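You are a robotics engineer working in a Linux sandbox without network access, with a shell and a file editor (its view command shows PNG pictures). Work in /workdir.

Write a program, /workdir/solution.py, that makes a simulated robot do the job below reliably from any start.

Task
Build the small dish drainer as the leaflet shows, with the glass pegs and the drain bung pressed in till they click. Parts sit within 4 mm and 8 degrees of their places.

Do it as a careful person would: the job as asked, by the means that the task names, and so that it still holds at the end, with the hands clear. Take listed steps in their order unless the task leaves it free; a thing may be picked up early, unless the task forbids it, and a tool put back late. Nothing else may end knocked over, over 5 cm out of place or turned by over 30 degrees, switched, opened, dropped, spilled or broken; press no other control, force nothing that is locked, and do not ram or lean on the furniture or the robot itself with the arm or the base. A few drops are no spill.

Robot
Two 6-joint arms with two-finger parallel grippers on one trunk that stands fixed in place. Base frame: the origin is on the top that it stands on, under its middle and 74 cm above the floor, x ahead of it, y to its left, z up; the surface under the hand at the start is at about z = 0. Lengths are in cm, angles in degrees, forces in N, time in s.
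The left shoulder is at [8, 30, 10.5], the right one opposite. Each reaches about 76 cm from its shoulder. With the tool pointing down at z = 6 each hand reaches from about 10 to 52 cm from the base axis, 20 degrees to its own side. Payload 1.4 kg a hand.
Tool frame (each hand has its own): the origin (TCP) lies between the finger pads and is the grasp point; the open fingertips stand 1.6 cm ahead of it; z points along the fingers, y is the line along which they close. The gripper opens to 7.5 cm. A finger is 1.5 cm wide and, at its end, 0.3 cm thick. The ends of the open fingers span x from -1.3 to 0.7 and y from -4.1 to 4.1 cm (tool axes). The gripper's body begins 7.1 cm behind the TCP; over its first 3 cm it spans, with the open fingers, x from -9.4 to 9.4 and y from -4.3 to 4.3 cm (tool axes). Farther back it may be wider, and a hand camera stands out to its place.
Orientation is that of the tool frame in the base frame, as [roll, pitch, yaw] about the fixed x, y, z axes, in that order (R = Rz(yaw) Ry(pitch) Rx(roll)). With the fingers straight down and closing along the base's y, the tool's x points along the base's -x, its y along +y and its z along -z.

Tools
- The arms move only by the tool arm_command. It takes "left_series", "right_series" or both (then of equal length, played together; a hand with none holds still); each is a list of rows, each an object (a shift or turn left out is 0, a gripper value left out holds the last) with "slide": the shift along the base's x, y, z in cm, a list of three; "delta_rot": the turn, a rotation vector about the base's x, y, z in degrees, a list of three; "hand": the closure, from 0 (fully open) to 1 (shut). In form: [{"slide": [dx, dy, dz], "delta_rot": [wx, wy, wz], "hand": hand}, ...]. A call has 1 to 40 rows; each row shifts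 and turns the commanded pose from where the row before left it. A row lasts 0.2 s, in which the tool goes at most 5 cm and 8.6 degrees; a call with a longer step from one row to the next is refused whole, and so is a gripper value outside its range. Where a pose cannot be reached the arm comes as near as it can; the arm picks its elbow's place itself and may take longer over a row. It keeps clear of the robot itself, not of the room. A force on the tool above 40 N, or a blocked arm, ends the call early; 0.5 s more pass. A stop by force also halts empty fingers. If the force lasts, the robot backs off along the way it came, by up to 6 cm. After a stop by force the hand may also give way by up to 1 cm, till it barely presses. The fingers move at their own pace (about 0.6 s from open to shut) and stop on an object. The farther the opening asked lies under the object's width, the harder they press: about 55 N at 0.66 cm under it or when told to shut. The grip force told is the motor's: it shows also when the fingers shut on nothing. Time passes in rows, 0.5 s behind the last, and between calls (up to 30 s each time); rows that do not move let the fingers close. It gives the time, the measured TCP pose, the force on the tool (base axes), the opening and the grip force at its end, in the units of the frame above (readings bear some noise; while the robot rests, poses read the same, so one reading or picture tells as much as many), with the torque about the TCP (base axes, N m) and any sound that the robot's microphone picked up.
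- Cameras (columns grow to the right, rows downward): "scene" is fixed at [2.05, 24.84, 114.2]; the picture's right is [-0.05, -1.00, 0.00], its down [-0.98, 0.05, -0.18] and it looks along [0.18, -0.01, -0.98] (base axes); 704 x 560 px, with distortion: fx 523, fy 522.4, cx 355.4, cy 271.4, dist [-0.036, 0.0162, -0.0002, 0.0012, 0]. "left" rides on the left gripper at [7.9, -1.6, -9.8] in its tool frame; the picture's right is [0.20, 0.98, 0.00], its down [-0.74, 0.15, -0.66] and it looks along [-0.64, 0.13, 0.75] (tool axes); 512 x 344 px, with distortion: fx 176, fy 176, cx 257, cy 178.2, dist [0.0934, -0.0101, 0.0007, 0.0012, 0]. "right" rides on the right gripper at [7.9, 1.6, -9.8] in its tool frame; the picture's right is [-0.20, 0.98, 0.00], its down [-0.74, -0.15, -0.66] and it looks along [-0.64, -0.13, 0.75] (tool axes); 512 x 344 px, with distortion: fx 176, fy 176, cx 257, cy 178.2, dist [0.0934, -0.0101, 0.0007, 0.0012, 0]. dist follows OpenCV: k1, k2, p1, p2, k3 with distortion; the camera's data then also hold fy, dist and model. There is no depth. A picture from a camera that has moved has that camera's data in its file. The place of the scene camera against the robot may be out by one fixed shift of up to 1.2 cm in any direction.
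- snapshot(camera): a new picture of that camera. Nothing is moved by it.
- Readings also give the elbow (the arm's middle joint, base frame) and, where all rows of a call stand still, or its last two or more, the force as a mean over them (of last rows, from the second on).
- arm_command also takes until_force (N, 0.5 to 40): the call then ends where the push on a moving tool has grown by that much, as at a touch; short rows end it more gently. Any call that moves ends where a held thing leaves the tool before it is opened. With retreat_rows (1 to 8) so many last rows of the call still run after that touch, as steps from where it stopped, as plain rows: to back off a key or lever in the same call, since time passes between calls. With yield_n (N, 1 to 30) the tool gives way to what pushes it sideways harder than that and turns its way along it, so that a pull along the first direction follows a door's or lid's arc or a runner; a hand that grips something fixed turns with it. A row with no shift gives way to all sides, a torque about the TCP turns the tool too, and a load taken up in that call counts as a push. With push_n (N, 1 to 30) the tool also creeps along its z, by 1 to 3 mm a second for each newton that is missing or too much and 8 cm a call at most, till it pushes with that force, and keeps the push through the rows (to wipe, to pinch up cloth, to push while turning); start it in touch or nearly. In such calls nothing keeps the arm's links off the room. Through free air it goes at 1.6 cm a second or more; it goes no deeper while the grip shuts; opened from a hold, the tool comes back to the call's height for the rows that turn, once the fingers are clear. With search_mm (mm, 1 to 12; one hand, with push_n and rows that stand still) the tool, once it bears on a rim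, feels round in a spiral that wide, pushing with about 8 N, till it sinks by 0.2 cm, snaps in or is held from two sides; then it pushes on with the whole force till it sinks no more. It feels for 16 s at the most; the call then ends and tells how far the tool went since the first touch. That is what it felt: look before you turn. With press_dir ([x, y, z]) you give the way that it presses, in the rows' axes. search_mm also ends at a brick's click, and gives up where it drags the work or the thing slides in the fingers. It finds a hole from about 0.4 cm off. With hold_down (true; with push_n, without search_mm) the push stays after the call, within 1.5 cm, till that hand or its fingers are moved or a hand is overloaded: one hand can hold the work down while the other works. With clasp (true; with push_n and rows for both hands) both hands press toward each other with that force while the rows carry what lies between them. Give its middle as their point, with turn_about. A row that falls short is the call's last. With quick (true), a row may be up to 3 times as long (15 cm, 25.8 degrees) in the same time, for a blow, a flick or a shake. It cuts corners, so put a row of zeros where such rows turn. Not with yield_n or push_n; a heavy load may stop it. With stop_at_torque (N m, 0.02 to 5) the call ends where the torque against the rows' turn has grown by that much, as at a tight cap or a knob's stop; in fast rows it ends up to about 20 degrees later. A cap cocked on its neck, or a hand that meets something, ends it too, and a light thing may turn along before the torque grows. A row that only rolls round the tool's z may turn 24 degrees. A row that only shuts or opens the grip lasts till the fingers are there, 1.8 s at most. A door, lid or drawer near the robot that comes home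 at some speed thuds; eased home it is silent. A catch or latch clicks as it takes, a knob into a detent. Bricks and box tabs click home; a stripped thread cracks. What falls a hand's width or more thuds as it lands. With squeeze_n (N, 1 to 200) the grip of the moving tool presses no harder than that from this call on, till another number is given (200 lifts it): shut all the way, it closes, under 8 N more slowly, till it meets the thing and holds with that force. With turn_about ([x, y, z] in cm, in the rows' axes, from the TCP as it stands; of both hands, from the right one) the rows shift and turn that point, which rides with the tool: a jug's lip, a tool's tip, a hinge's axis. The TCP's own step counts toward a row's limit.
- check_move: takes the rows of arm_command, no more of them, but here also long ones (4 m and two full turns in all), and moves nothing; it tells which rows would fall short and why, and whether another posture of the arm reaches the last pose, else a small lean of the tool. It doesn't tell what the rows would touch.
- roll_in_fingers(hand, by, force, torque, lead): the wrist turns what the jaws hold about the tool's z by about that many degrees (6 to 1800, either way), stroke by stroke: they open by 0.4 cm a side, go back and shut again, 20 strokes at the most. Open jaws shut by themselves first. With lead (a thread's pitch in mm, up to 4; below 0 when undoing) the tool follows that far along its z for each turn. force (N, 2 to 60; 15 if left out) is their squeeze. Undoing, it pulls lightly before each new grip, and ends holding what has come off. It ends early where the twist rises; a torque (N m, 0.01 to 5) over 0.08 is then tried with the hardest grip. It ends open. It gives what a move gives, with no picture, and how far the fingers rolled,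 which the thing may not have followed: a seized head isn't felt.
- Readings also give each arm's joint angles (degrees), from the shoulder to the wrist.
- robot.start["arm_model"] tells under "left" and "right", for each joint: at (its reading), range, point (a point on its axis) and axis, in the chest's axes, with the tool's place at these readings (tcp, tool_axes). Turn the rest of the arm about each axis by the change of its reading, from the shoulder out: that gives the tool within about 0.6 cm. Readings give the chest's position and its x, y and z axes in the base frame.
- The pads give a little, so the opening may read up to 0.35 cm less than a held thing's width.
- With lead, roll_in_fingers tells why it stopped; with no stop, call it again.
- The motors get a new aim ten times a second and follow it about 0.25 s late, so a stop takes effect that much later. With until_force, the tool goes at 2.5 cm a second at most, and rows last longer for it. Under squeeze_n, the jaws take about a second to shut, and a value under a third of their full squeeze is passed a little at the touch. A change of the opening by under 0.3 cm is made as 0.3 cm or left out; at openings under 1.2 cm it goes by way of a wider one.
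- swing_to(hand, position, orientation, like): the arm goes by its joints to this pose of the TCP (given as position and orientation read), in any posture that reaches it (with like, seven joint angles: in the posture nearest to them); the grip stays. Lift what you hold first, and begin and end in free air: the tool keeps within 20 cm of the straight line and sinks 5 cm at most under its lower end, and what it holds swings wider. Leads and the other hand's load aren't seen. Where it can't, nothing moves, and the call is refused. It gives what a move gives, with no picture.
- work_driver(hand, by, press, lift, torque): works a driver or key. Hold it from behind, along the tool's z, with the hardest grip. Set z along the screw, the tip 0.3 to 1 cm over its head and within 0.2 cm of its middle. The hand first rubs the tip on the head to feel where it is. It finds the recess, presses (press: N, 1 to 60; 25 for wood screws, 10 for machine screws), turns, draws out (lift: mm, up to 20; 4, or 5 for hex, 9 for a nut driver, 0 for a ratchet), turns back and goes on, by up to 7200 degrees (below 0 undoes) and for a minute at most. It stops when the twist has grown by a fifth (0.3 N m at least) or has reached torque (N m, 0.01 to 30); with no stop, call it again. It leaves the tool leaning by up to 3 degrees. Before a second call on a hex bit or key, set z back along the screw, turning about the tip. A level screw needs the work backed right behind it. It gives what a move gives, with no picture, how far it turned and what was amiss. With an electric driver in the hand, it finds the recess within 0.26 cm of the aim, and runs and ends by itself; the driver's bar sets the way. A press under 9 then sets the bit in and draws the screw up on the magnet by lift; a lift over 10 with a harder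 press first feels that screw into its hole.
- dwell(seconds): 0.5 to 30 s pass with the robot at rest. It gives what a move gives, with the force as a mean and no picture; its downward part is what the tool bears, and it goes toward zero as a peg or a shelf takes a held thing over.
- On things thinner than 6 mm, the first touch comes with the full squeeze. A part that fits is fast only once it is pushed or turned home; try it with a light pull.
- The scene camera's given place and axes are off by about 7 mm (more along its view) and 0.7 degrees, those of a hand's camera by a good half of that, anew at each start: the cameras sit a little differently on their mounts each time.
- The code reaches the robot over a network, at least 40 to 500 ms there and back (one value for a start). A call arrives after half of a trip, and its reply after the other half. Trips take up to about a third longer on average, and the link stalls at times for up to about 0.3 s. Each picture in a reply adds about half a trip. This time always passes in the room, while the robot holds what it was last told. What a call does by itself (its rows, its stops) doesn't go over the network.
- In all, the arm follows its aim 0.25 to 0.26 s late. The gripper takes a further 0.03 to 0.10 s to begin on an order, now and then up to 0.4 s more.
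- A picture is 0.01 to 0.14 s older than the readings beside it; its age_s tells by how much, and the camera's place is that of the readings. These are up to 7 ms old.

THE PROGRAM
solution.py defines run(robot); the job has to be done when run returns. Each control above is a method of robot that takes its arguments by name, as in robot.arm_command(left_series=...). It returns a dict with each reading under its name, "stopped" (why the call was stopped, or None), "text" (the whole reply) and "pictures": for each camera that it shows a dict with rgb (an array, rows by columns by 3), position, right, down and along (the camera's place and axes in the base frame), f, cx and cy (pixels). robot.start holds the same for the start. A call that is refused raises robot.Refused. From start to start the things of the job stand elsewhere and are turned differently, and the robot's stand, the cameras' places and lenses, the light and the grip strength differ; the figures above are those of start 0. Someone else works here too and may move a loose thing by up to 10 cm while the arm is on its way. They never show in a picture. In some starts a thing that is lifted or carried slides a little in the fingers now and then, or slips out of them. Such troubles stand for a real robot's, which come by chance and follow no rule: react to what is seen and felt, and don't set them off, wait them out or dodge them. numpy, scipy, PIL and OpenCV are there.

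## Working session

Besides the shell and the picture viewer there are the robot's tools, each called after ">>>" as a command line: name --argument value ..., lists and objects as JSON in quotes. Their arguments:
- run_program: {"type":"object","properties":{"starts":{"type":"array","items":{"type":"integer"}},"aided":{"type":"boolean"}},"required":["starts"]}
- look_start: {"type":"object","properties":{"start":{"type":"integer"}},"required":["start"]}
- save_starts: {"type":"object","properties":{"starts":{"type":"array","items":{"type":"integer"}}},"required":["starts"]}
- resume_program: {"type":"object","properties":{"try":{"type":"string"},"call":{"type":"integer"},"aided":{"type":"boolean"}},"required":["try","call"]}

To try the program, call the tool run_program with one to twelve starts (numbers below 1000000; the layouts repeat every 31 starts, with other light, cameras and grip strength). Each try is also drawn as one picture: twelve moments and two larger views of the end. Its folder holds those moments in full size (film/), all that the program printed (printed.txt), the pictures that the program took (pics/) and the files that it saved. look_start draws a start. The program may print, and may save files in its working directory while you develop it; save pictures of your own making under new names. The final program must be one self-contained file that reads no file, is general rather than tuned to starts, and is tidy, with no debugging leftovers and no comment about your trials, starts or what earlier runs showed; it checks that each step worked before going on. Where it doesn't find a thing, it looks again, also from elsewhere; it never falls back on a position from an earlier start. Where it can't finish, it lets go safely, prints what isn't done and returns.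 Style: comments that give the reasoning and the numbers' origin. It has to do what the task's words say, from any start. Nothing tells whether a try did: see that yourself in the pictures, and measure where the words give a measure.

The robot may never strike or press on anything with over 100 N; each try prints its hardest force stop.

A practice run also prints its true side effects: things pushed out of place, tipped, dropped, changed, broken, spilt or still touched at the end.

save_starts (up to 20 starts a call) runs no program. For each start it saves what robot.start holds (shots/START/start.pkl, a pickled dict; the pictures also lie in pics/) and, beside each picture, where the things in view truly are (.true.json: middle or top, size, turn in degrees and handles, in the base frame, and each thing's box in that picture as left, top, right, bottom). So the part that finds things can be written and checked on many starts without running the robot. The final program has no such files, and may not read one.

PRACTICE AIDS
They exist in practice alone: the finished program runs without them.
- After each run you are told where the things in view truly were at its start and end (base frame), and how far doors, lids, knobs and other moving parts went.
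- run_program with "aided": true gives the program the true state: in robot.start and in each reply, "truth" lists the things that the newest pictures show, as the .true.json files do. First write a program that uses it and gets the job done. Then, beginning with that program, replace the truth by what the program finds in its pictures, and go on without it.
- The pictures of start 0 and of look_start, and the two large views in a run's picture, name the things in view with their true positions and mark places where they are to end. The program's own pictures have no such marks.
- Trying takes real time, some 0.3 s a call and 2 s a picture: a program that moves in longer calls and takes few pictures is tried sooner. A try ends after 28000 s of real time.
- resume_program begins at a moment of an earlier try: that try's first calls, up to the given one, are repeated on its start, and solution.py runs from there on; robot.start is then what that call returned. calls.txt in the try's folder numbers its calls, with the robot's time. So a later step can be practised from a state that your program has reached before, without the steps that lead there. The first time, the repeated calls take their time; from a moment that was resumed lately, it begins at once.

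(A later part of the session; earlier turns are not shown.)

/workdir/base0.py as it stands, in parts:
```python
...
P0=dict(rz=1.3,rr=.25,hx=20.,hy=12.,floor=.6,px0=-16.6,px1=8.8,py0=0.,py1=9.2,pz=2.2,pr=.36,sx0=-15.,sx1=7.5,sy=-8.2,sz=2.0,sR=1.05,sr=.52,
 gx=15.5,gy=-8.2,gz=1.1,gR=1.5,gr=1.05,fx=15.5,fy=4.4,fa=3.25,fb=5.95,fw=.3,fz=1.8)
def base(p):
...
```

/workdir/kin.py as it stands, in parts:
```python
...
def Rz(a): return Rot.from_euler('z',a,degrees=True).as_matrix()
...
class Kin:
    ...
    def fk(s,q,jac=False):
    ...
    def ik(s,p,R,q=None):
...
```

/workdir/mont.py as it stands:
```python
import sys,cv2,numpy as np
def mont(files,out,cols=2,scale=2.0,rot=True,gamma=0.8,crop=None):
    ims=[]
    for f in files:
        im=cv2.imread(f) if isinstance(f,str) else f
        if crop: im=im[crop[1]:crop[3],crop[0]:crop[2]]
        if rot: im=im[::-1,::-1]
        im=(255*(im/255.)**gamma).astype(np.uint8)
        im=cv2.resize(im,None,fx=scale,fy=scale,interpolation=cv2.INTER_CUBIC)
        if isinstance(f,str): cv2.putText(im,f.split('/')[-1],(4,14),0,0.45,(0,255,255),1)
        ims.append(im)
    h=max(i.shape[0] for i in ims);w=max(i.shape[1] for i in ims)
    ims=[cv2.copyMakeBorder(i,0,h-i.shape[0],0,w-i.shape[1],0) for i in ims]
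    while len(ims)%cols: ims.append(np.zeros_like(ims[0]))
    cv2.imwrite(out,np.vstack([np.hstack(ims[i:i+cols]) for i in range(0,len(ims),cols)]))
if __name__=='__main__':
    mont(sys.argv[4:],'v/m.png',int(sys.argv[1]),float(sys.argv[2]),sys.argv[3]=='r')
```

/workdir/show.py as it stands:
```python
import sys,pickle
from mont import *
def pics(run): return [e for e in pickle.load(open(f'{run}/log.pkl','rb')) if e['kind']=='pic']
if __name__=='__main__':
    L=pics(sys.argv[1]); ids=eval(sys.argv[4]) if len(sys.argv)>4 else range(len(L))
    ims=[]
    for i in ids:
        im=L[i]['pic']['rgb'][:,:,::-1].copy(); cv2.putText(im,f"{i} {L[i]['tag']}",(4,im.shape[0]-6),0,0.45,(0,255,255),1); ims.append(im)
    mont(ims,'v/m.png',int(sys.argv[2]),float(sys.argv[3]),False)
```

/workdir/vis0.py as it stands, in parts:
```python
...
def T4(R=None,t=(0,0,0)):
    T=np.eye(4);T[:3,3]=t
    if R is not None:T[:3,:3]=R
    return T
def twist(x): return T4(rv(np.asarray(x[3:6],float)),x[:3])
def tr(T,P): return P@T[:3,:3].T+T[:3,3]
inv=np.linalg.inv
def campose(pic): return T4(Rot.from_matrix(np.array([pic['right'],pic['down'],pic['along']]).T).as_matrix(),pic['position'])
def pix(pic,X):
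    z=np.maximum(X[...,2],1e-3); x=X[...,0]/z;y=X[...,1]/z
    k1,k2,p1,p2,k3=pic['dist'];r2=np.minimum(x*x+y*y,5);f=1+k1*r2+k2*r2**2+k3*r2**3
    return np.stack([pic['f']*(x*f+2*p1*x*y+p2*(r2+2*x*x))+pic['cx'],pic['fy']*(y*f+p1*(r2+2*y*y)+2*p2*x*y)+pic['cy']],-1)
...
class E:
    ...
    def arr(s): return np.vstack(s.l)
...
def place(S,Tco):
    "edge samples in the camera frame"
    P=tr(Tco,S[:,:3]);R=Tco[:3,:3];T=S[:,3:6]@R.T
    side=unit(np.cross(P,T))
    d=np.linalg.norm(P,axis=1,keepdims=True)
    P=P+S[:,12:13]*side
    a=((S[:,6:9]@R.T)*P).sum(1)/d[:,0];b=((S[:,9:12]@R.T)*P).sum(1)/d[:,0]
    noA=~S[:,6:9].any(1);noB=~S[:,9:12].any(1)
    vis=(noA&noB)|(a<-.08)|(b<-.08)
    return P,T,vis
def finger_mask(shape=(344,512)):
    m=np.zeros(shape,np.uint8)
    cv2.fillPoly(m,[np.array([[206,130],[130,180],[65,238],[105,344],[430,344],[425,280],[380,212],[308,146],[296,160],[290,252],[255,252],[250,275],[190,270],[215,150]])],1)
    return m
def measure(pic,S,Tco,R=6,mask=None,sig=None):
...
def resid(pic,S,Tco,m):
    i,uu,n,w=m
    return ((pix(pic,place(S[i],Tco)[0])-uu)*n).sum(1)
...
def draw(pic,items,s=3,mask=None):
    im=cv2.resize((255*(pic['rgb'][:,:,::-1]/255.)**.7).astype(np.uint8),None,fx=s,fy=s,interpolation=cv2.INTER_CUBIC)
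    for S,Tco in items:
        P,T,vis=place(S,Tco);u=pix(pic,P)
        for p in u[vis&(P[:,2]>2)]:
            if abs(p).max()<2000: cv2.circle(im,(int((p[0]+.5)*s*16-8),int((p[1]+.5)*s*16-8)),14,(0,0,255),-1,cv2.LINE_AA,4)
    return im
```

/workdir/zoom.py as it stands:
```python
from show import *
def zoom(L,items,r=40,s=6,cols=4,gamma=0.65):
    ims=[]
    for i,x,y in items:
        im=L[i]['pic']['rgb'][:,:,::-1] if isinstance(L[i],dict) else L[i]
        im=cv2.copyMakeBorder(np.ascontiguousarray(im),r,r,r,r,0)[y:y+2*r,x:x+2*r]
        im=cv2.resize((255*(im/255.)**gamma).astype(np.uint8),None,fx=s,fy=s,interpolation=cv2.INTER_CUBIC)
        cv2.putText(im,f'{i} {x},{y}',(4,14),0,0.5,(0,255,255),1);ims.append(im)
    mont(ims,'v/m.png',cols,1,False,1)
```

View /workdir/v/m.png

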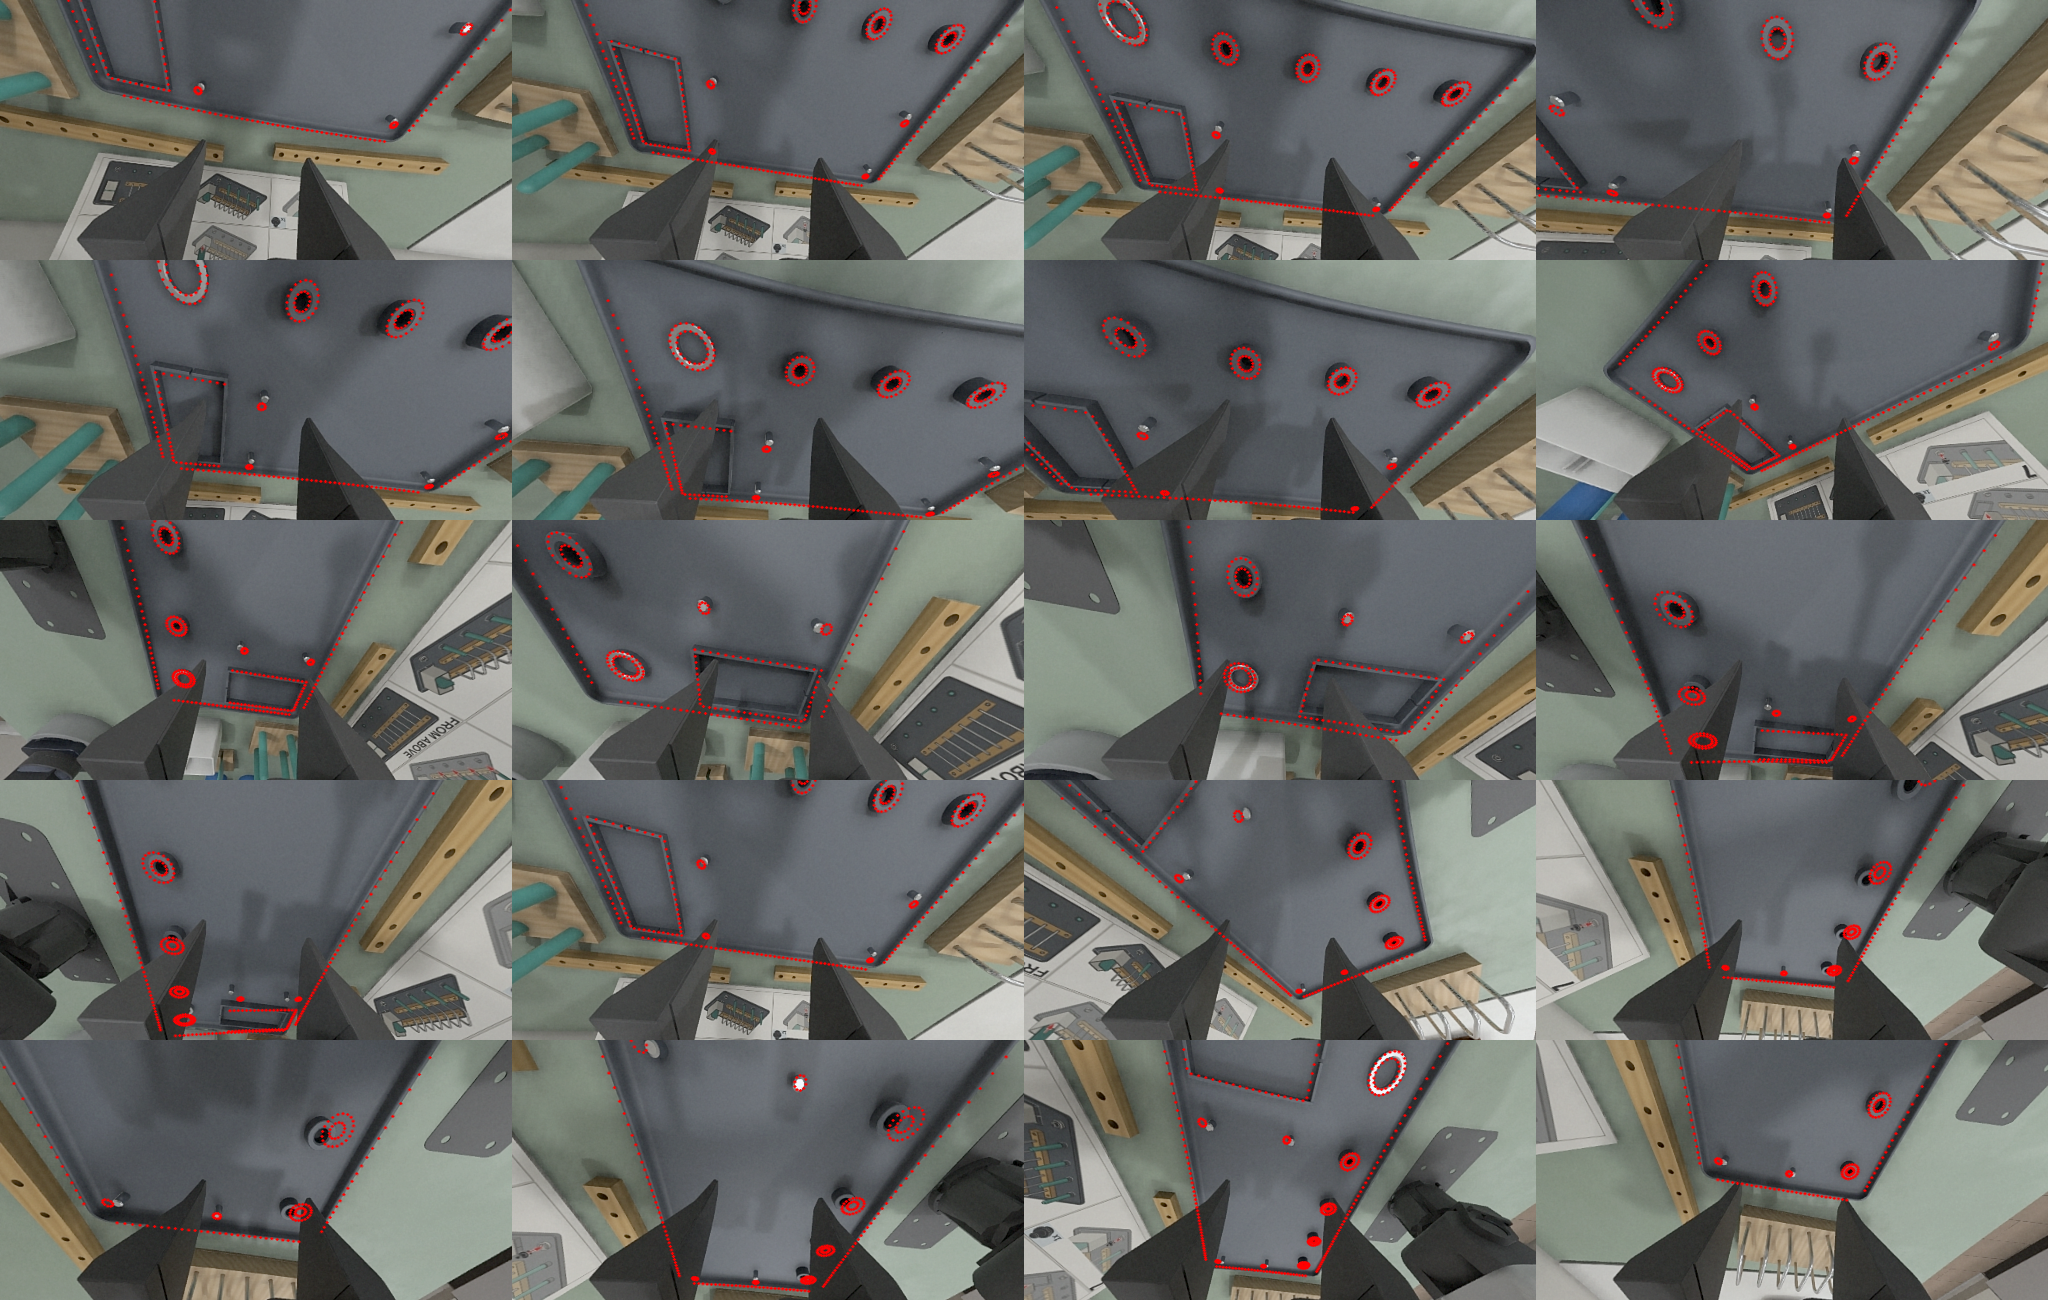

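```bash
cd /workdir; cat > base1.py <<'EOF'
from base0 import *
from scipy.optimize import least_squares
L=pics('runs/005_start1');M=finger_mask();Two=T4(Rz(-91),(26.7,31.4,0))
T=pickle.load(open('T1.pkl','rb'));ids=list(T)
X=np.array([[x,y,2.2] for x in(-16.6,8.8) for y in(-.5,8.7)]+[[x,-8.2,1.9] for x in(-15,-7.5,0,7.5)]+[[15.5,-8.2,1.1]])
obs=[]
for i in ids:
    pic=L[i]['pic'];g=pic['rgb'].astype(np.float32).mean(2)
    for j in range(8):
        c=tr(T[i],X[j]);u=pix(pic,c)
        if c[2]<3 or not(8<u[0]<504 and 8<u[1]<330) or M[int(u[1]),int(u[0])]:continue
        s=176*.35/c[2]*.7
        d=(cv2.GaussianBlur(g,(0,0),s)-cv2.GaussianBlur(g,(0,0),2*s))*(1 if j<4 else -1)
        yy,xx=np.mgrid[:344,:512];d[(np.hypot(xx-u[0],yy-u[1])>17)|(M>0)]=-99
        y,x=np.unravel_index(d.argmax(),d.shape)
        if d.max()<5:continue
        w=np.maximum(d-.5*d.max(),0)*(np.hypot(xx-x,yy-y)<7)
        obs.append((i,j,(w*xx).sum()/w.sum(),(w*yy).sum()/w.sum()))
T0={i:inv(campose(L[i]['pic']))@Two for i in ids}
# common error of the readings first, then small own errors
def un(x):
    Xp=X.copy();Xp[:4,0]+=x[[0,0,1,1]];Xp[:4,1]+=x[[2,3,2,3]];Xp[:4,2]+=x[4]
    return Xp,{i:twist(x[17+6*k:23+6*k])@twist(x[5:11])@T0[i]@twist(x[11:17]) for k,i in enumerate(ids)}
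def f(x):
    Xp,Tt=un(x);r=[pix(L[i]['pic'],tr(Tt[i],Xp[j]))-(u,v) for i,j,u,v in obs]
    return np.r_[np.ravel(r),(x[17:].reshape(-1,6)/[.5,.5,.5,.03,.03,.03]).ravel()*.3,x[5:17]*.1]
s=least_squares(f,np.zeros(17+6*len(ids)),loss='soft_l1',f_scale=.5,max_nfev=40)
Xp,T=un(s.x);print(Xp.round(2),np.median(abs(s.fun[:2*len(obs)])),len(obs))
p=dict(P0);p.update(px0=Xp[0,0],px1=Xp[2,0],py0=Xp[0,1],py1=Xp[1,1],pz=Xp[0,2],fy=4.0)
free=[k for k in p if k not in('hx','hy','floor','rr')]
for R in(6,5,4,3,3,2,2,2):
    S=base(p).arr();ms={i:measure(L[i]['pic'],S,T[i],R,M) for i in ids}
    Sd=[base({**p,k:p[k]+1e-4}).arr() for k in free];n=len(free)
    H=np.zeros((n+6*len(ids),)*2);g=np.zeros(len(H));rs=[]
    for k,i in enumerate(ids):
        pic=L[i]['pic'];m=ms[i];r=resid(pic,S,T[i],m);rs.append(r)
        J=np.stack([(resid(pic,s_,T[i],m)-r)/1e-4 for s_ in Sd]+[(resid(pic,S,twist(1e-4*e)@T[i],m)-r)/1e-4 for e in np.eye(6)],1)
        w=m[3]/(1+(r/(R/5))**2);ix=np.r_[:n,n+6*k:n+6*k+6];H[np.ix_(ix,ix)]+=J.T@(J*w[:,None]);g[ix]+=J.T@(w*r)
    H+=np.diag([3.]*n+[1,1,1,100,100,100]*len(ids));d=-np.linalg.solve(H,g)
    for k,v in zip(free,d):p[k]+=v
    for k,i in enumerate(ids):T[i]=twist(d[n+6*k:n+6*k+6])@T[i]
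    r=np.concatenate(rs);print(R,len(r),np.median(abs(r)).round(3))
print({k:round(float(v),3) for k,v in p.items()})
nm=np.concatenate([S[ms[i][0],14] for i in ids])
for k,n_ in enumerate(base(p).names):print(n_,(nm==k).sum(),np.median(r[nm==k]).round(2),np.median(abs(r[nm==k])).round(2))
pickle.dump((p,T),open('T2.pkl','wb'))
mont([draw(L[i]['pic'],[(base(p).arr(),T[i])],2)[:440] for i in (2,8,12,14,18,22)],'v/m.png',2,1,False,1)
EOF
python3 base1.py
```

```text
[[-16.44  -0.67   1.96]
 [-16.44   8.28   1.96]
 [  8.65  -0.67   1.96]
 [  8.65   8.28   1.96]
 [-15.    -8.2    1.9 ]
 [ -7.5   -8.2    1.9 ]
 [  0.    -8.2    1.9 ]
 [  7.5   -8.2    1.9 ]
 [ 15.5   -8.2    1.1 ]] 0.15138962095598174 87
6 3913 1.021
5 3925 0.365
4 3879 0.277
3 3816 0.22
3 3821 0.192
2 3737 0.178
2 3738 0.174
2 3735 0.172
{'rz': 1.368, 'rr': 0.25, 'hx': 20.0, 'hy': 12.0, 'floor': 0.6, 'px0': -16.967, 'px1': 8.947, 'py0': -0.426, 'py1': 8.836, 'pz': 1.568, 'pr': 0.375, 'sx0': -15.307, 'sx1': 7.815, 'sy': -8.132, 'sz': 1.58, 'sR': 1.042, 'sr': 0.549, 'gx': 16.031, 'gy': -8.132, 'gz': 0.922, 'gR': 1.516, 'gr': 1.076, 'fx': 16.054, 'fy': 4.202, 'fa': 3.26, 'fb': 6.028, 'fw': 0.238, 'fz': 1.353}
rim 1004 0.02 0.22
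foot 0 nan nan
pin 495 -0.03 0.21
hole 611 -0.01 0.15
boss 845 -0.01 0.21
ringO 142 -0.02 0.19
ringI 109 0.04 0.25
frameO 242 0.0 0.07
frameI 287 0.01 0.08
numpy/_core/fromnumeric.py:3860: RuntimeWarning: Mean of empty slice.
  return _methods._mean(a, axis=axis, dtype=dtype,
numpy/_core/_methods.py:144: RuntimeWarning: invalid value encountered in scalar divide
  ret = ret.dtype.type(ret / rcount)
```

View /workdir/v/m.png

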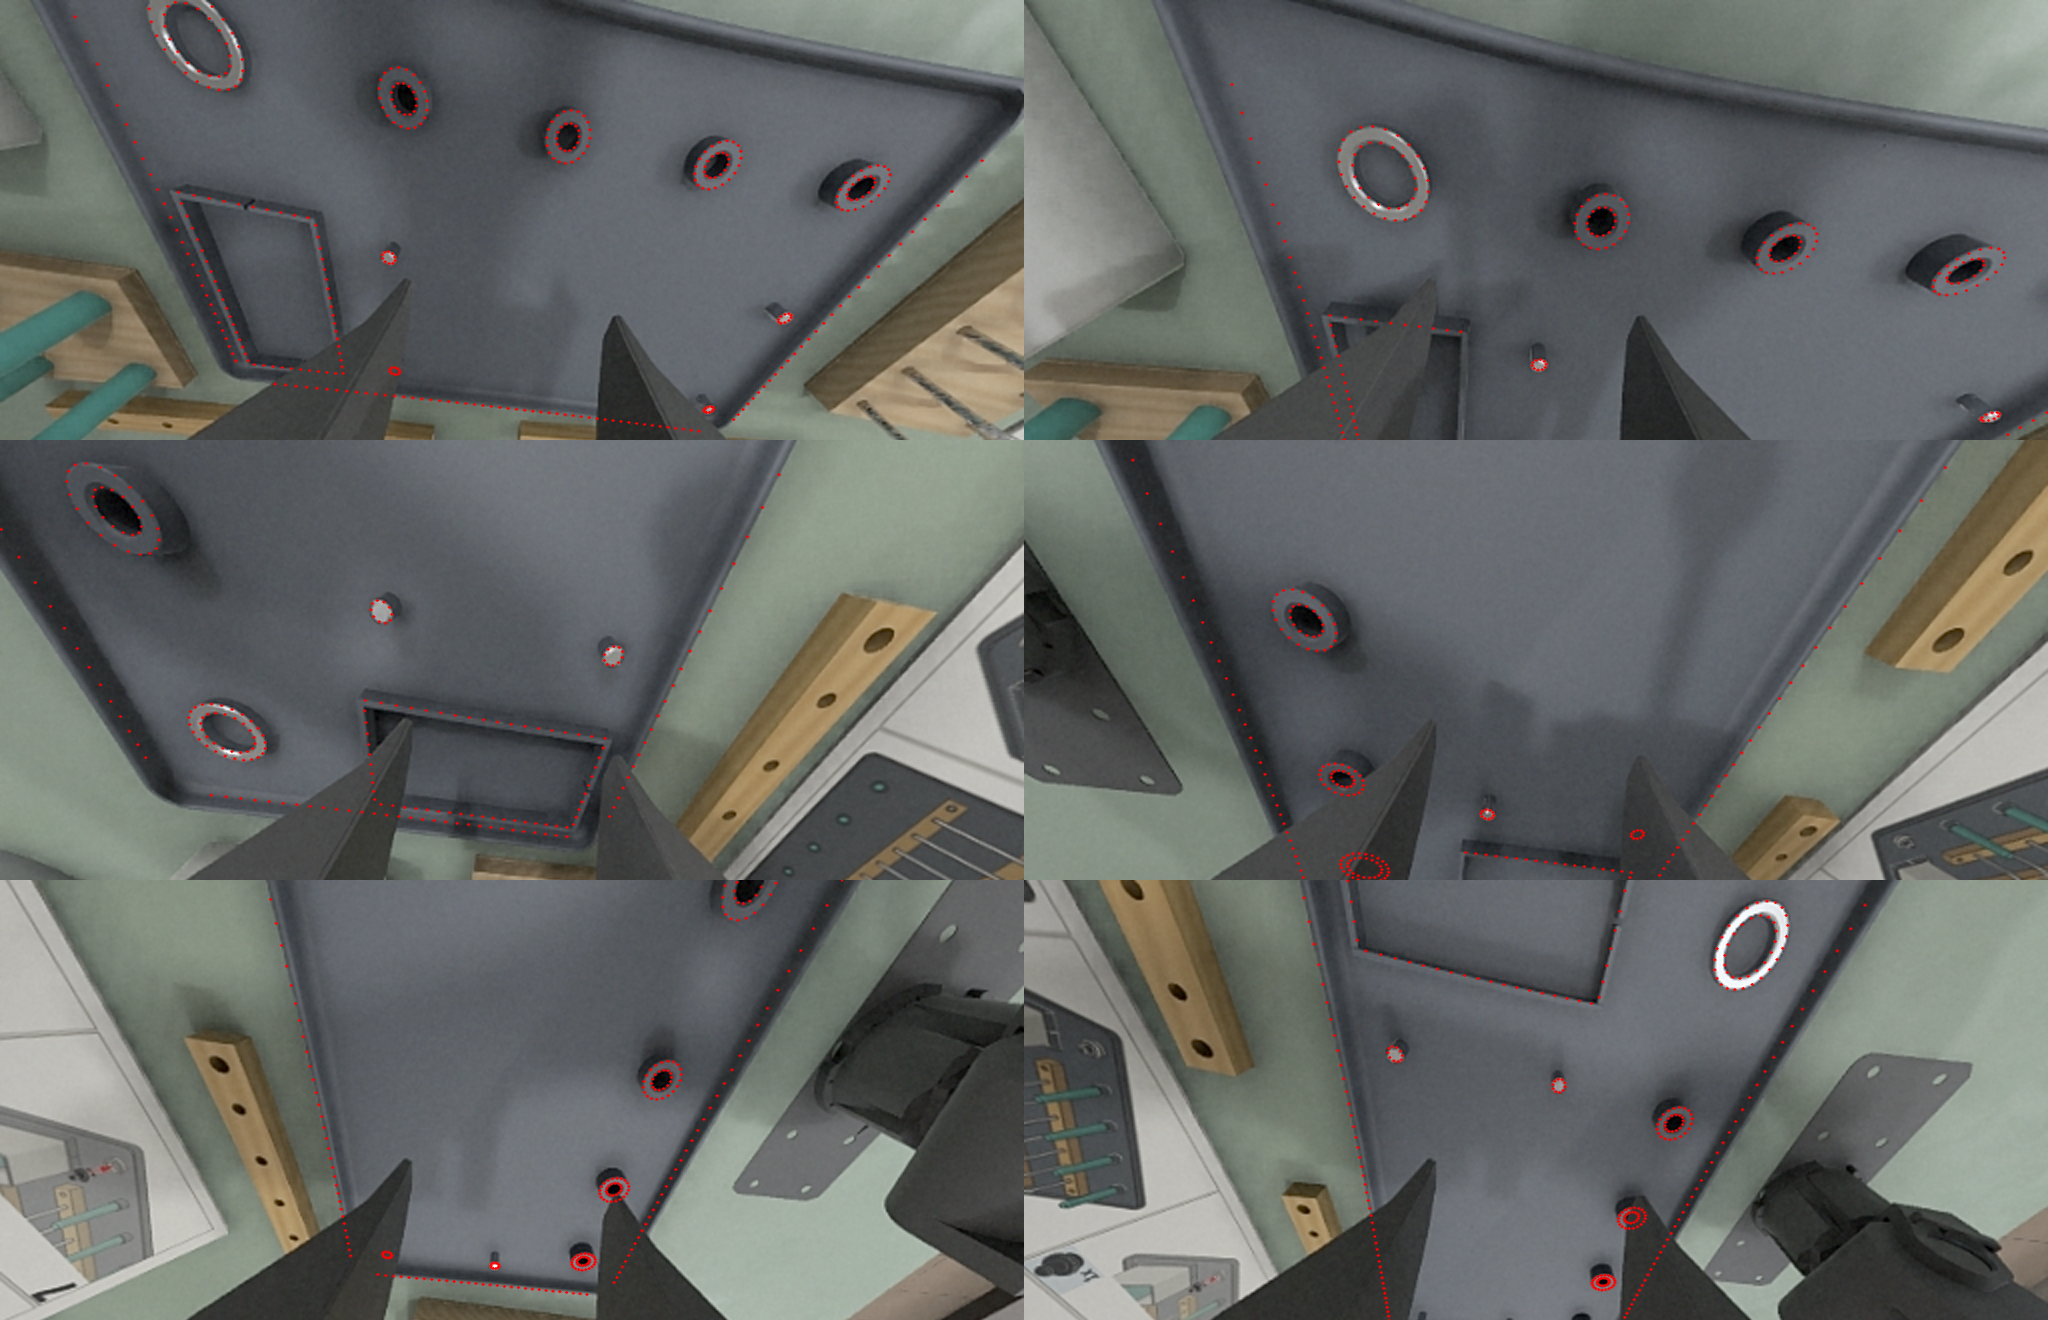

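```bash
cd /workdir; sed -i 's/(a<-.08)|(b<-.08)/(a<-.02)|(b<-.02)/' vis0.py; cat >> vis0.py <<'EOF'
def bundle(build,p,free,views,sched,rigid=1.,verbose=True):
    "views: list of [pic,Tco,mask]; refines p and every Tco"
    p=dict(p);n=len(free)
    for R in sched:
        e=build(p);S=e.arr();Sd=[build({**p,k:p[k]+1e-4}).arr() for k in free]
        H=np.zeros((n+6*len(views),)*2);g=np.zeros(len(H));rs=[];nm=[]
        for k,(pic,T,M) in enumerate(views):
            m=measure(pic,S,T,R,M);r=resid(pic,S,T,m);rs.append(r);nm.append(S[m[0],14])
            if not len(r):continue
            J=np.stack([(resid(pic,s_,T,m)-r)/1e-4 for s_ in Sd]+[(resid(pic,S,twist(1e-4*e_)@T,m)-r)/1e-4 for e_ in np.eye(6)],1)
            w=m[3]/(1+(r/(R/4))**2);ix=np.r_[:n,n+6*k:n+6*k+6];H[np.ix_(ix,ix)]+=J.T@(J*w[:,None]);g[ix]+=J.T@(w*r)
        H+=np.diag([3.]*n+[rigid,rigid,rigid,100*rigid,100*rigid,100*rigid]*len(views));d=-np.linalg.solve(H,g)
        for k,v in zip(free,d):p[k]+=v
        for k,v in enumerate(views):v[1]=twist(d[n+6*k:n+6*k+6])@v[1]
    r=np.concatenate(rs);nm=np.concatenate(nm)
    if verbose:
        print({k:round(float(v),3) for k,v in p.items()})
        print(' | '.join('%s %d %.2f %.2f'%(n_,(nm==k).sum(),np.median(r[nm==k]),np.median(abs(r[nm==k]))) for k,n_ in enumerate(e.names) if (nm==k).any()))
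    return p
EOF
cat > base2.py <<'EOF'
from base0 import *
import base0
L=pics('runs/005_start1');M=finger_mask()
p,T=pickle.load(open('T2.pkl','rb'));ids=list(T)
s=.965
for k in p:
    if k not in('hx','hy','rr'):p[k]*=s
for i in ids:T[i][:3,3]*=s
p.update(fo=0.,fzz=0.)
def base(p):
    e=base0.base(p)
    for a in e.l:
        if a[0,14]==1:a[:,:3]+=a[:,6:9]*p['fo']+Z*p['fzz']
    return e
V=[[L[i]['pic'],T[i],M] for i in ids]
for k in p:
    if k in('sy','gy','py0','py1','fy'):p[k]+=.25
for v in V:v[1]=v[1]@T4(None,(0,-.25,0))
p=bundle(base,p,[k for k in p if k not in('hx','hy','floor','rr','fo','fzz','rz')],V,(10,10,10,8,8,6,6,4,4,3,3,2,2,2,2,2))
pickle.dump((p,{i:v[1] for i,v in zip(ids,V)}),open('T3.pkl','wb'))
mont([draw(V[k][0],[(base(p).arr(),V[k][1])],2)[:400] for k in (2,5,9,18)],'v/m.png',2,1,False,1)
EOF
python3 base2.py
```

```text
{'rz': 1.32, 'rr': 0.25, 'hx': 20.0, 'hy': 12.0, 'floor': 0.579, 'px0': -17.097, 'px1': 8.068, 'py0': -0.018, 'py1': 8.968, 'pz': 1.466, 'pr': 0.363, 'sx0': -15.497, 'sx1': 6.981, 'sy': -7.498, 'sz': 1.462, 'sR': 1.011, 'sr': 0.534, 'gx': 14.962, 'gy': -7.497, 'gz': 0.817, 'gR': 1.474, 'gr': 1.045, 'fx': 14.966, 'fy': 4.479, 'fa': 3.182, 'fb': 5.865, 'fw': 0.267, 'fz': 1.272, 'fo': 0.0, 'fzz': 0.0}
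rim 1257 0.00 0.17 | pin 495 -0.03 0.22 | hole 611 -0.01 0.16 | boss 845 -0.02 0.22 | ringO 142 -0.02 0.20 | ringI 109 0.07 0.26 | frameO 277 0.01 0.09 | frameI 316 0.01 0.09
```

View /workdir/v/m.png

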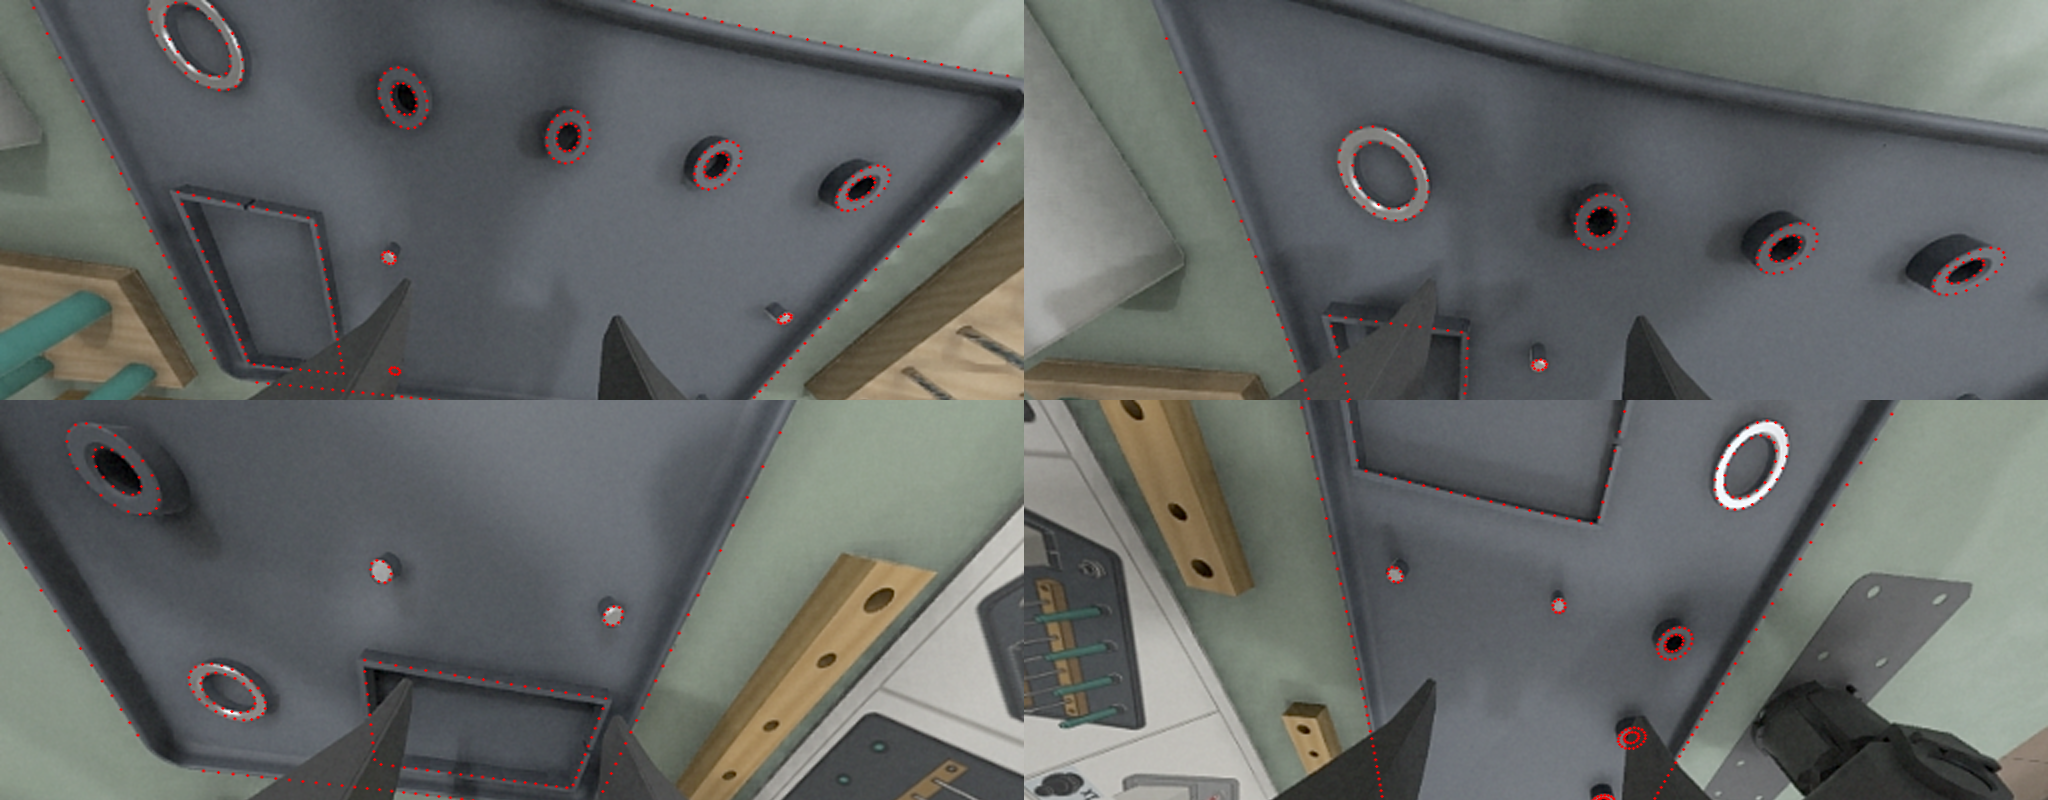

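```bash
cd /workdir
cat > arm1.py <<'EOF'
from base0 import *
from scipy.optimize import least_squares
np.set_printoptions(precision=2,suppress=True,linewidth=200)
L=pics('runs/005_start1');p,T=pickle.load(open('T3.pkl','rb'));ids=list(T)
st=pickle.load(open('shots/1/start.pkl','rb'));K=Kin(st,'left')
Mt=inv(T4(K.R0,K.p0))@campose(st['pictures']['left']);print(Mt.round(3))
for s in(2,3,4):
    s_=pickle.load(open(f'shots/{s}/start.pkl','rb'));k=Kin(s_,'left');print((inv(T4(k.R0,k.p0))@campose(s_['pictures']['left']))[:3].ravel().round(3).tolist(),s_['pictures']['left']['cx'],s_['pictures']['left']['dist'])
Two=T4(Rz(-91),(26.7,31.4,0.835));Q=[];C=[];QC=[]
log=pickle.load(open('runs/005_start1/log.pkl','rb'))
allq=[]
for e in L:
    Tt=campose(e['pic'])@inv(Mt);allq.append(K.ik(Tt[:3,3],Tt[:3,:3],np.array(e['read']['left_joint angles'])[[0,1,3,4,5,6]])[0])
allq=np.array(allq);dq=np.diff(np.vstack([K.at,allq]),axis=0)
for i in ids:
    Tt=campose(L[i]['pic'])@inv(Mt);q=allq[i]
    Tc=Two@inv(T[i]);Tr=Tc@inv(Mt);q2=K.ik(Tr[:3,3],Tr[:3,:3],q)[0]
    print(i,q.round(1),'dp',Tr[:3,3]-Tt[:3,3],'dw',Rot.from_matrix(Tr[:3,:3]@Tt[:3,:3].T).as_rotvec(degrees=True),'dq',q2-q)
    Q.append(q);C.append(inv(T[i]))
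def lever(q):
    p,R,J,P=K.fk(q,True);A=J[3:].T
    pts=[(P[1]+P[2])/2,(P[2]+P[3])/2,P[4],p-10*R[:,2]-4*R[:,0]];m=[1.4,1.0,.8,.9]
    return np.array([sum(m[k]*np.cross(pts[k]-P[j],[0,0,-.098])@A[j] for k in range(4) if j<=[1,2,4,5][k]) for j in range(6)])
G=np.array([lever(q) for q in Q])
for use in('o','og','ogd'):
  def f(x):
    r=[]
    for k,i in enumerate(ids):
        d=x[:6]+('g' in use)*x[15:21]*G[k]+('d' in use)*x[21:27]*np.sign(dq[i])
        p,R=K.fk(Q[k]+d);Tc=T4(R,p)@twist(np.r_[x[6:9],np.radians(x[9:12])])@Mt
        Tm=Two@twist([x[12],x[13],0,0,0,np.radians(x[14])])@C[k]
        r.append(np.r_[(Tm[:3,3]-Tc[:3,3])*10,Rot.from_matrix(Tm[:3,:3]@Tc[:3,:3].T).as_rotvec(degrees=True)*3])
    return np.r_[np.ravel(r),.5*x/np.r_[[3]*6,[.3]*3,[.3]*3,.03,.03,.3,[2]*12]]
  s=least_squares(f,np.zeros(27));r=s.fun[:6*len(ids)].reshape(-1,6)
  print(use,'rms mm',r[:,:3].std(0),'deg',r[:,3:].std(0)/3);print('  off',s.x[:6],'mount',s.x[6:12],'base',s.x[12:15],'\n  g',s.x[15:21],'dir',s.x[21:])
print(r/[1,1,1,3,3,3])
EOF
python3 arm1.py
```

```text
[[ 0.2  -0.74 -0.64  7.89]
 [ 0.98  0.15  0.14 -1.58]
 [-0.   -0.66  0.75 -9.78]
 [ 0.    0.    0.    1.  ]]
[0.202, -0.738, -0.643, 7.854, 0.979, 0.152, 0.133, -1.652, -0.001, -0.657, 0.754, -9.767] 257.0 [ 0.09 -0.01  0.    0.    0.  ]
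[0.203, -0.739, -0.643, 7.916, 0.979, 0.152, 0.134, -1.664, -0.001, -0.657, 0.754, -9.762] 257.0 [ 0.09 -0.01  0.    0.    0.  ]
[0.202, -0.74, -0.642, 7.835, 0.979, 0.152, 0.132, -1.556, -0.0, -0.655, 0.756, -9.732] 257.0 [ 0.09 -0.01  0.    0.    0.  ]
0 [-0.  16.6 78.  85.2 89.6  0.3] dp [ 0.47 -0.06  0.03] dw [ 1.    0.55 -2.59] dq [ 0.89  1.67 -2.18  1.06  0.99 -1.69]
1 [-0.1 -1.3 98.1 83.6 89.7  0.2] dp [0.48 0.09 0.05] dw [ 0.92  0.72 -2.6 ] dq [ 0.82  1.68 -1.64  0.68  0.93 -1.77]
2 [ -0.5 -10.5 115.3  75.6  89.7  -0.2] dp [0.47 0.06 0.04] dw [ 0.91  0.74 -2.65] dq [ 1.05  1.7  -1.35  0.39  0.93 -1.6 ]
3 [-26.3   0.4 114.5  65.3  90.  -25.9] dp [ 0.47 -0.17 -0.  ] dw [ 0.11  0.99 -2.5 ] dq [ 1.45  1.35 -1.19  0.67  0.54 -1.04]
7 [ 18.3  -2.4 117.3  65.5  89.7  17.7] dp [0.54 0.34 0.05] dw [ 1.43  0.34 -2.44] dq [ 0.12  1.68 -1.67  0.74  1.28 -2.3 ]
8 [ 21.1  -9.8 128.5  61.7  89.7  20.7] dp [ 0.58  0.36 -0.01] dw [ 1.52  0.27 -2.44] dq [ 0.05  1.86 -1.45  0.37  1.35 -2.37]
9 [-14.  -12.  130.4  61.7  90.2 -13.6] dp [ 0.49 -0.02  0.  ] dw [ 0.61  0.79 -2.55] dq [ 1.49  1.62 -1.13  0.13  0.78 -1.06]
10 [  7.4  -8.8 109.7  78.8  90.  -37. ] dp [ 0.53 -0.24  0.08] dw [ 0.97  0.13 -2.35] dq [ 1.4   1.21 -1.06  0.11  0.94 -0.95]
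11 [ 20.6  -8.1 108.8  79.1  89.8 -68.9] dp [ 0.24 -0.56  0.12] dw [ 0.99 -0.25 -2.29] dq [ 1.9   0.7  -0.7   0.13  1.01 -0.39]
12 [ 29.    7.  110.1  63.6  89.7 -61.5] dp [ 0.26 -0.44  0.11] dw [ 1.24 -0.27 -2.47] dq [ 1.34  0.91 -1.05  0.51  1.24 -1.11]
13 [ 43.9  -8.7 127.5  61.9  89.6 -46.6] dp [ 0.43 -0.33  0.04] dw [ 1.48 -0.63 -2.52] dq [ 1.3   1.5  -1.08  0.16  1.51 -1.2 ]
14 [ 11.1  -9.  125.2  63.7  90.2 -78.6] dp [ 0.23 -0.6   0.06] dw [ 0.84 -0.   -2.32] dq [ 2.05  0.55 -0.44  0.06  0.82 -0.27]
15 [ -9.5 -10.3 120.   70.3  90.5 -99.1] dp [ 0.2  -0.77 -0.01] dw [ 0.26  0.38 -2.41] dq [ 2.19  0.08  0.    0.24  0.31 -0.22]
16 [ -0.1  -1.8 103.   78.4  90.1  -0.6] dp [0.51 0.21 0.07] dw [ 1.04  0.57 -2.41] dq [ 0.58  1.6  -1.62  0.57  1.03 -1.83]
17 [ -7.1  -3.7 104.9  78.7  90.2  37. ] dp [ 0.15  0.34 -0.03] dw [ 0.84  0.99 -2.69] dq [ 0.28  1.44 -1.25  0.67  0.97 -2.41]
18 [-20.9  -7.9 108.6  79.1  90.3  68.6] dp [-0.4   0.22 -0.09] dw [ 0.13  1.21 -2.74] dq [-0.24  0.72 -0.44  0.76  0.58 -2.98]
20 [-45.9  -1.5 118.7  62.9  90.1  44.5] dp [-0.29 -0.06 -0.18] dw [-0.93  1.21 -2.53] dq [ 0.11  1.26 -0.62  0.86  0.25 -2.42]
21 [-11.3  -9.7 124.2  65.1  89.7  78.1] dp [-0.39  0.27 -0.08] dw [ 0.32  1.1  -2.65] dq [-0.36  0.7  -0.44  0.75  0.54 -3.01]
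22 [  3.8 -11.3 111.7  79.2  89.7  93.3] dp [-0.42  0.45 -0.12] dw [ 0.82  0.77 -2.58] dq [-0.54  0.19 -0.02  0.65  0.77 -3.12]
23 [-41.4   4.6  94.5  80.4  90.3  49. ] dp [-0.4   0.12 -0.13] dw [-0.69  1.   -2.48] dq [-0.37  0.89 -0.54  0.84  0.15 -2.85]
o rms mm [0.5  0.68 0.49] deg [0.32 0.1  0.12]
  off [ 0.88 -0.    0.01  0.59  0.65 -2.19] mount [-0.51  0.12  0.03 -0.36  0.18  0.01] base [-0.01 -0.13 -0.57] 
  g [0. 0. 0. 0. 0. 0.] dir [0. 0. 0. 0. 0. 0.]
og rms mm [0.49 0.69 0.48] deg [0.32 0.1  0.12]
  off [ 0.88  0.03 -0.27  0.21  0.66 -2.18] mount [-0.5   0.12  0.01 -0.35  0.2   0.01] base [-0.   -0.13 -0.56] 
  g [ 0.   -0.01  0.05  1.12  0.47  0.03] dir [0. 0. 0. 0. 0. 0.]
ogd rms mm [0.5  0.57 0.41] deg [0.31 0.1  0.09]
  off [ 0.86  0.13 -0.15 -0.27  0.66 -2.17] mount [-0.49  0.13 -0.01 -0.37  0.19  0.01] base [-0.01 -0.08 -0.54] 
  g [ 0.   -0.    0.02  2.59  0.02  0.02] dir [-0.12 -0.06 -0.03 -0.08 -0.08 -0.13]
[[-0.19 -0.55  0.34  0.04 -0.13 -0.1 ]
 [ 0.41  0.35  0.34 -0.01 -0.06 -0.1 ]
 [ 0.37 -0.12  0.16 -0.02 -0.06 -0.15]
 [ 0.58 -0.59 -0.23 -0.51  0.05  0.01]
 [ 0.5   0.46  0.13  0.33 -0.25  0.08]
 [ 0.8   0.32 -0.67  0.4  -0.3   0.09]
 [ 0.6  -0.47 -0.49 -0.16 -0.16 -0.05]
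 [ 0.18  0.09 -0.05 -0.22 -0.13 -0.1 ]
 [-0.28 -0.3   0.64 -0.06 -0.09 -0.04]
 [-0.29  0.51  0.66  0.2  -0.01  0.07]
 [ 0.38  0.86  0.45  0.37 -0.21  0.02]
 [-0.21  0.76  0.57 -0.03 -0.15  0.17]
 [-0.16  0.34 -0.36 -0.38 -0.    0.09]
 [ 0.65 -0.07  0.35 -0.08 -0.09  0.11]
 [ 0.5  -0.27 -0.31  0.2  -0.    0.06]
 [-0.26 -0.14 -0.42 -0.01  0.08  0.02]
 [ 0.49 -0.94 -0.44 -0.78 -0.13 -0.03]
 [-0.02 -1.11  0.   -0.11  0.01 -0.13]
 [-0.76 -0.34 -0.36  0.2  -0.23 -0.06]
 [-1.14  0.96 -0.3  -0.6  -0.14  0.01]]
```

```bash
cd /workdir; sed -i 's/Tm=Two@twist(\[x\[12\],x\[13\],0,0,0,np.radians(x\[14\])\])@C\[k\]/Tm=Two@twist([x[12],x[13],x[27],np.radians(x[28]),np.radians(x[29]),np.radians(x[14])])@C[k]/; s/\[2\]\*12\]\]/[2]*12,1,1,1]]/; s/np.zeros(27)/np.zeros(30)/; s/s.x\[21:\])/s.x[21:27],"tilt",s.x[27:])/; s/^    print(i,q.round/    if 0:print(i,q.round/' arm1.py; python3 arm1.py | tail -n +8
```

```text
o rms mm [0.54 0.78 0.35] deg [0.22 0.08 0.12]
  off [ 1.11  0.37 -0.02  0.61  0.83 -2.11] mount [-0.51  0.12 -0.13 -0.34  0.11  0.01] base [-0.01 -0.18 -0.73] 
  g [-0.  0. -0. -0.  0. -0.] dir [ 0. -0.  0. -0. -0. -0.] tilt [ 0.05 -0.35  0.19]
og rms mm [0.54 0.78 0.34] deg [0.22 0.08 0.12]
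  off [ 1.12  0.44  0.31  0.3   0.84 -2.1 ] mount [-0.5   0.12 -0.12 -0.34  0.13  0.01] base [-0.01 -0.17 -0.72] 
  g [ 0.   -0.01 -0.06  0.93  0.64  0.04] dir [-0. -0. -0. -0. -0.  0.] tilt [ 0.02 -0.35  0.19]
ogd rms mm [0.57 0.6  0.28] deg [0.17 0.08 0.1 ]
  off [ 1.09  0.8   0.14 -0.23  0.83 -2.1 ] mount [-0.48  0.13 -0.11 -0.34  0.11  0.01] base [-0.01 -0.13 -0.7 ] 
  g [-0.   -0.02 -0.03  2.2   0.53  0.03] dir [-0.17 -0.06 -0.03 -0.07 -0.03 -0.17] tilt [-0.11 -0.51  0.18]
[[ 0.02 -0.36  0.34  0.03 -0.04 -0.09]
 [ 0.48  0.36  0.35 -0.03  0.01 -0.08]
 [ 0.45 -0.09  0.12 -0.03 -0.   -0.14]
 [ 0.73 -0.78  0.22 -0.27  0.09  0.03]
 [ 0.68  0.59  0.22  0.17 -0.09  0.07]
 [ 1.    0.48 -0.55  0.2  -0.13  0.07]
 [ 0.79 -0.45 -0.42 -0.03 -0.15 -0.04]
 [ 0.31  0.03 -0.18 -0.13 -0.08 -0.19]
 [-0.2  -0.17  0.26 -0.07 -0.06 -0.13]
 [-0.23  0.71  0.22  0.15  0.08  0.05]
 [ 0.51  1.22  0.02  0.19 -0.06  0.  ]
 [-0.28  1.    0.23 -0.07 -0.16  0.19]
 [-0.43  0.11 -0.1  -0.22 -0.08  0.11]
 [ 0.8  -0.3   0.26  0.02 -0.01  0.09]
 [ 0.69 -0.32 -0.27  0.18  0.03  0.15]
 [-0.18 -0.37 -0.29  0.05  0.04  0.11]
 [ 0.48 -0.95 -0.08 -0.4  -0.05 -0.01]
 [-0.05 -1.08 -0.11 -0.04 -0.01 -0.14]
 [-0.97 -0.21 -0.45  0.14 -0.21 -0.08]
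 [-1.02  0.25  0.23 -0.36 -0.13  0.03]]
```

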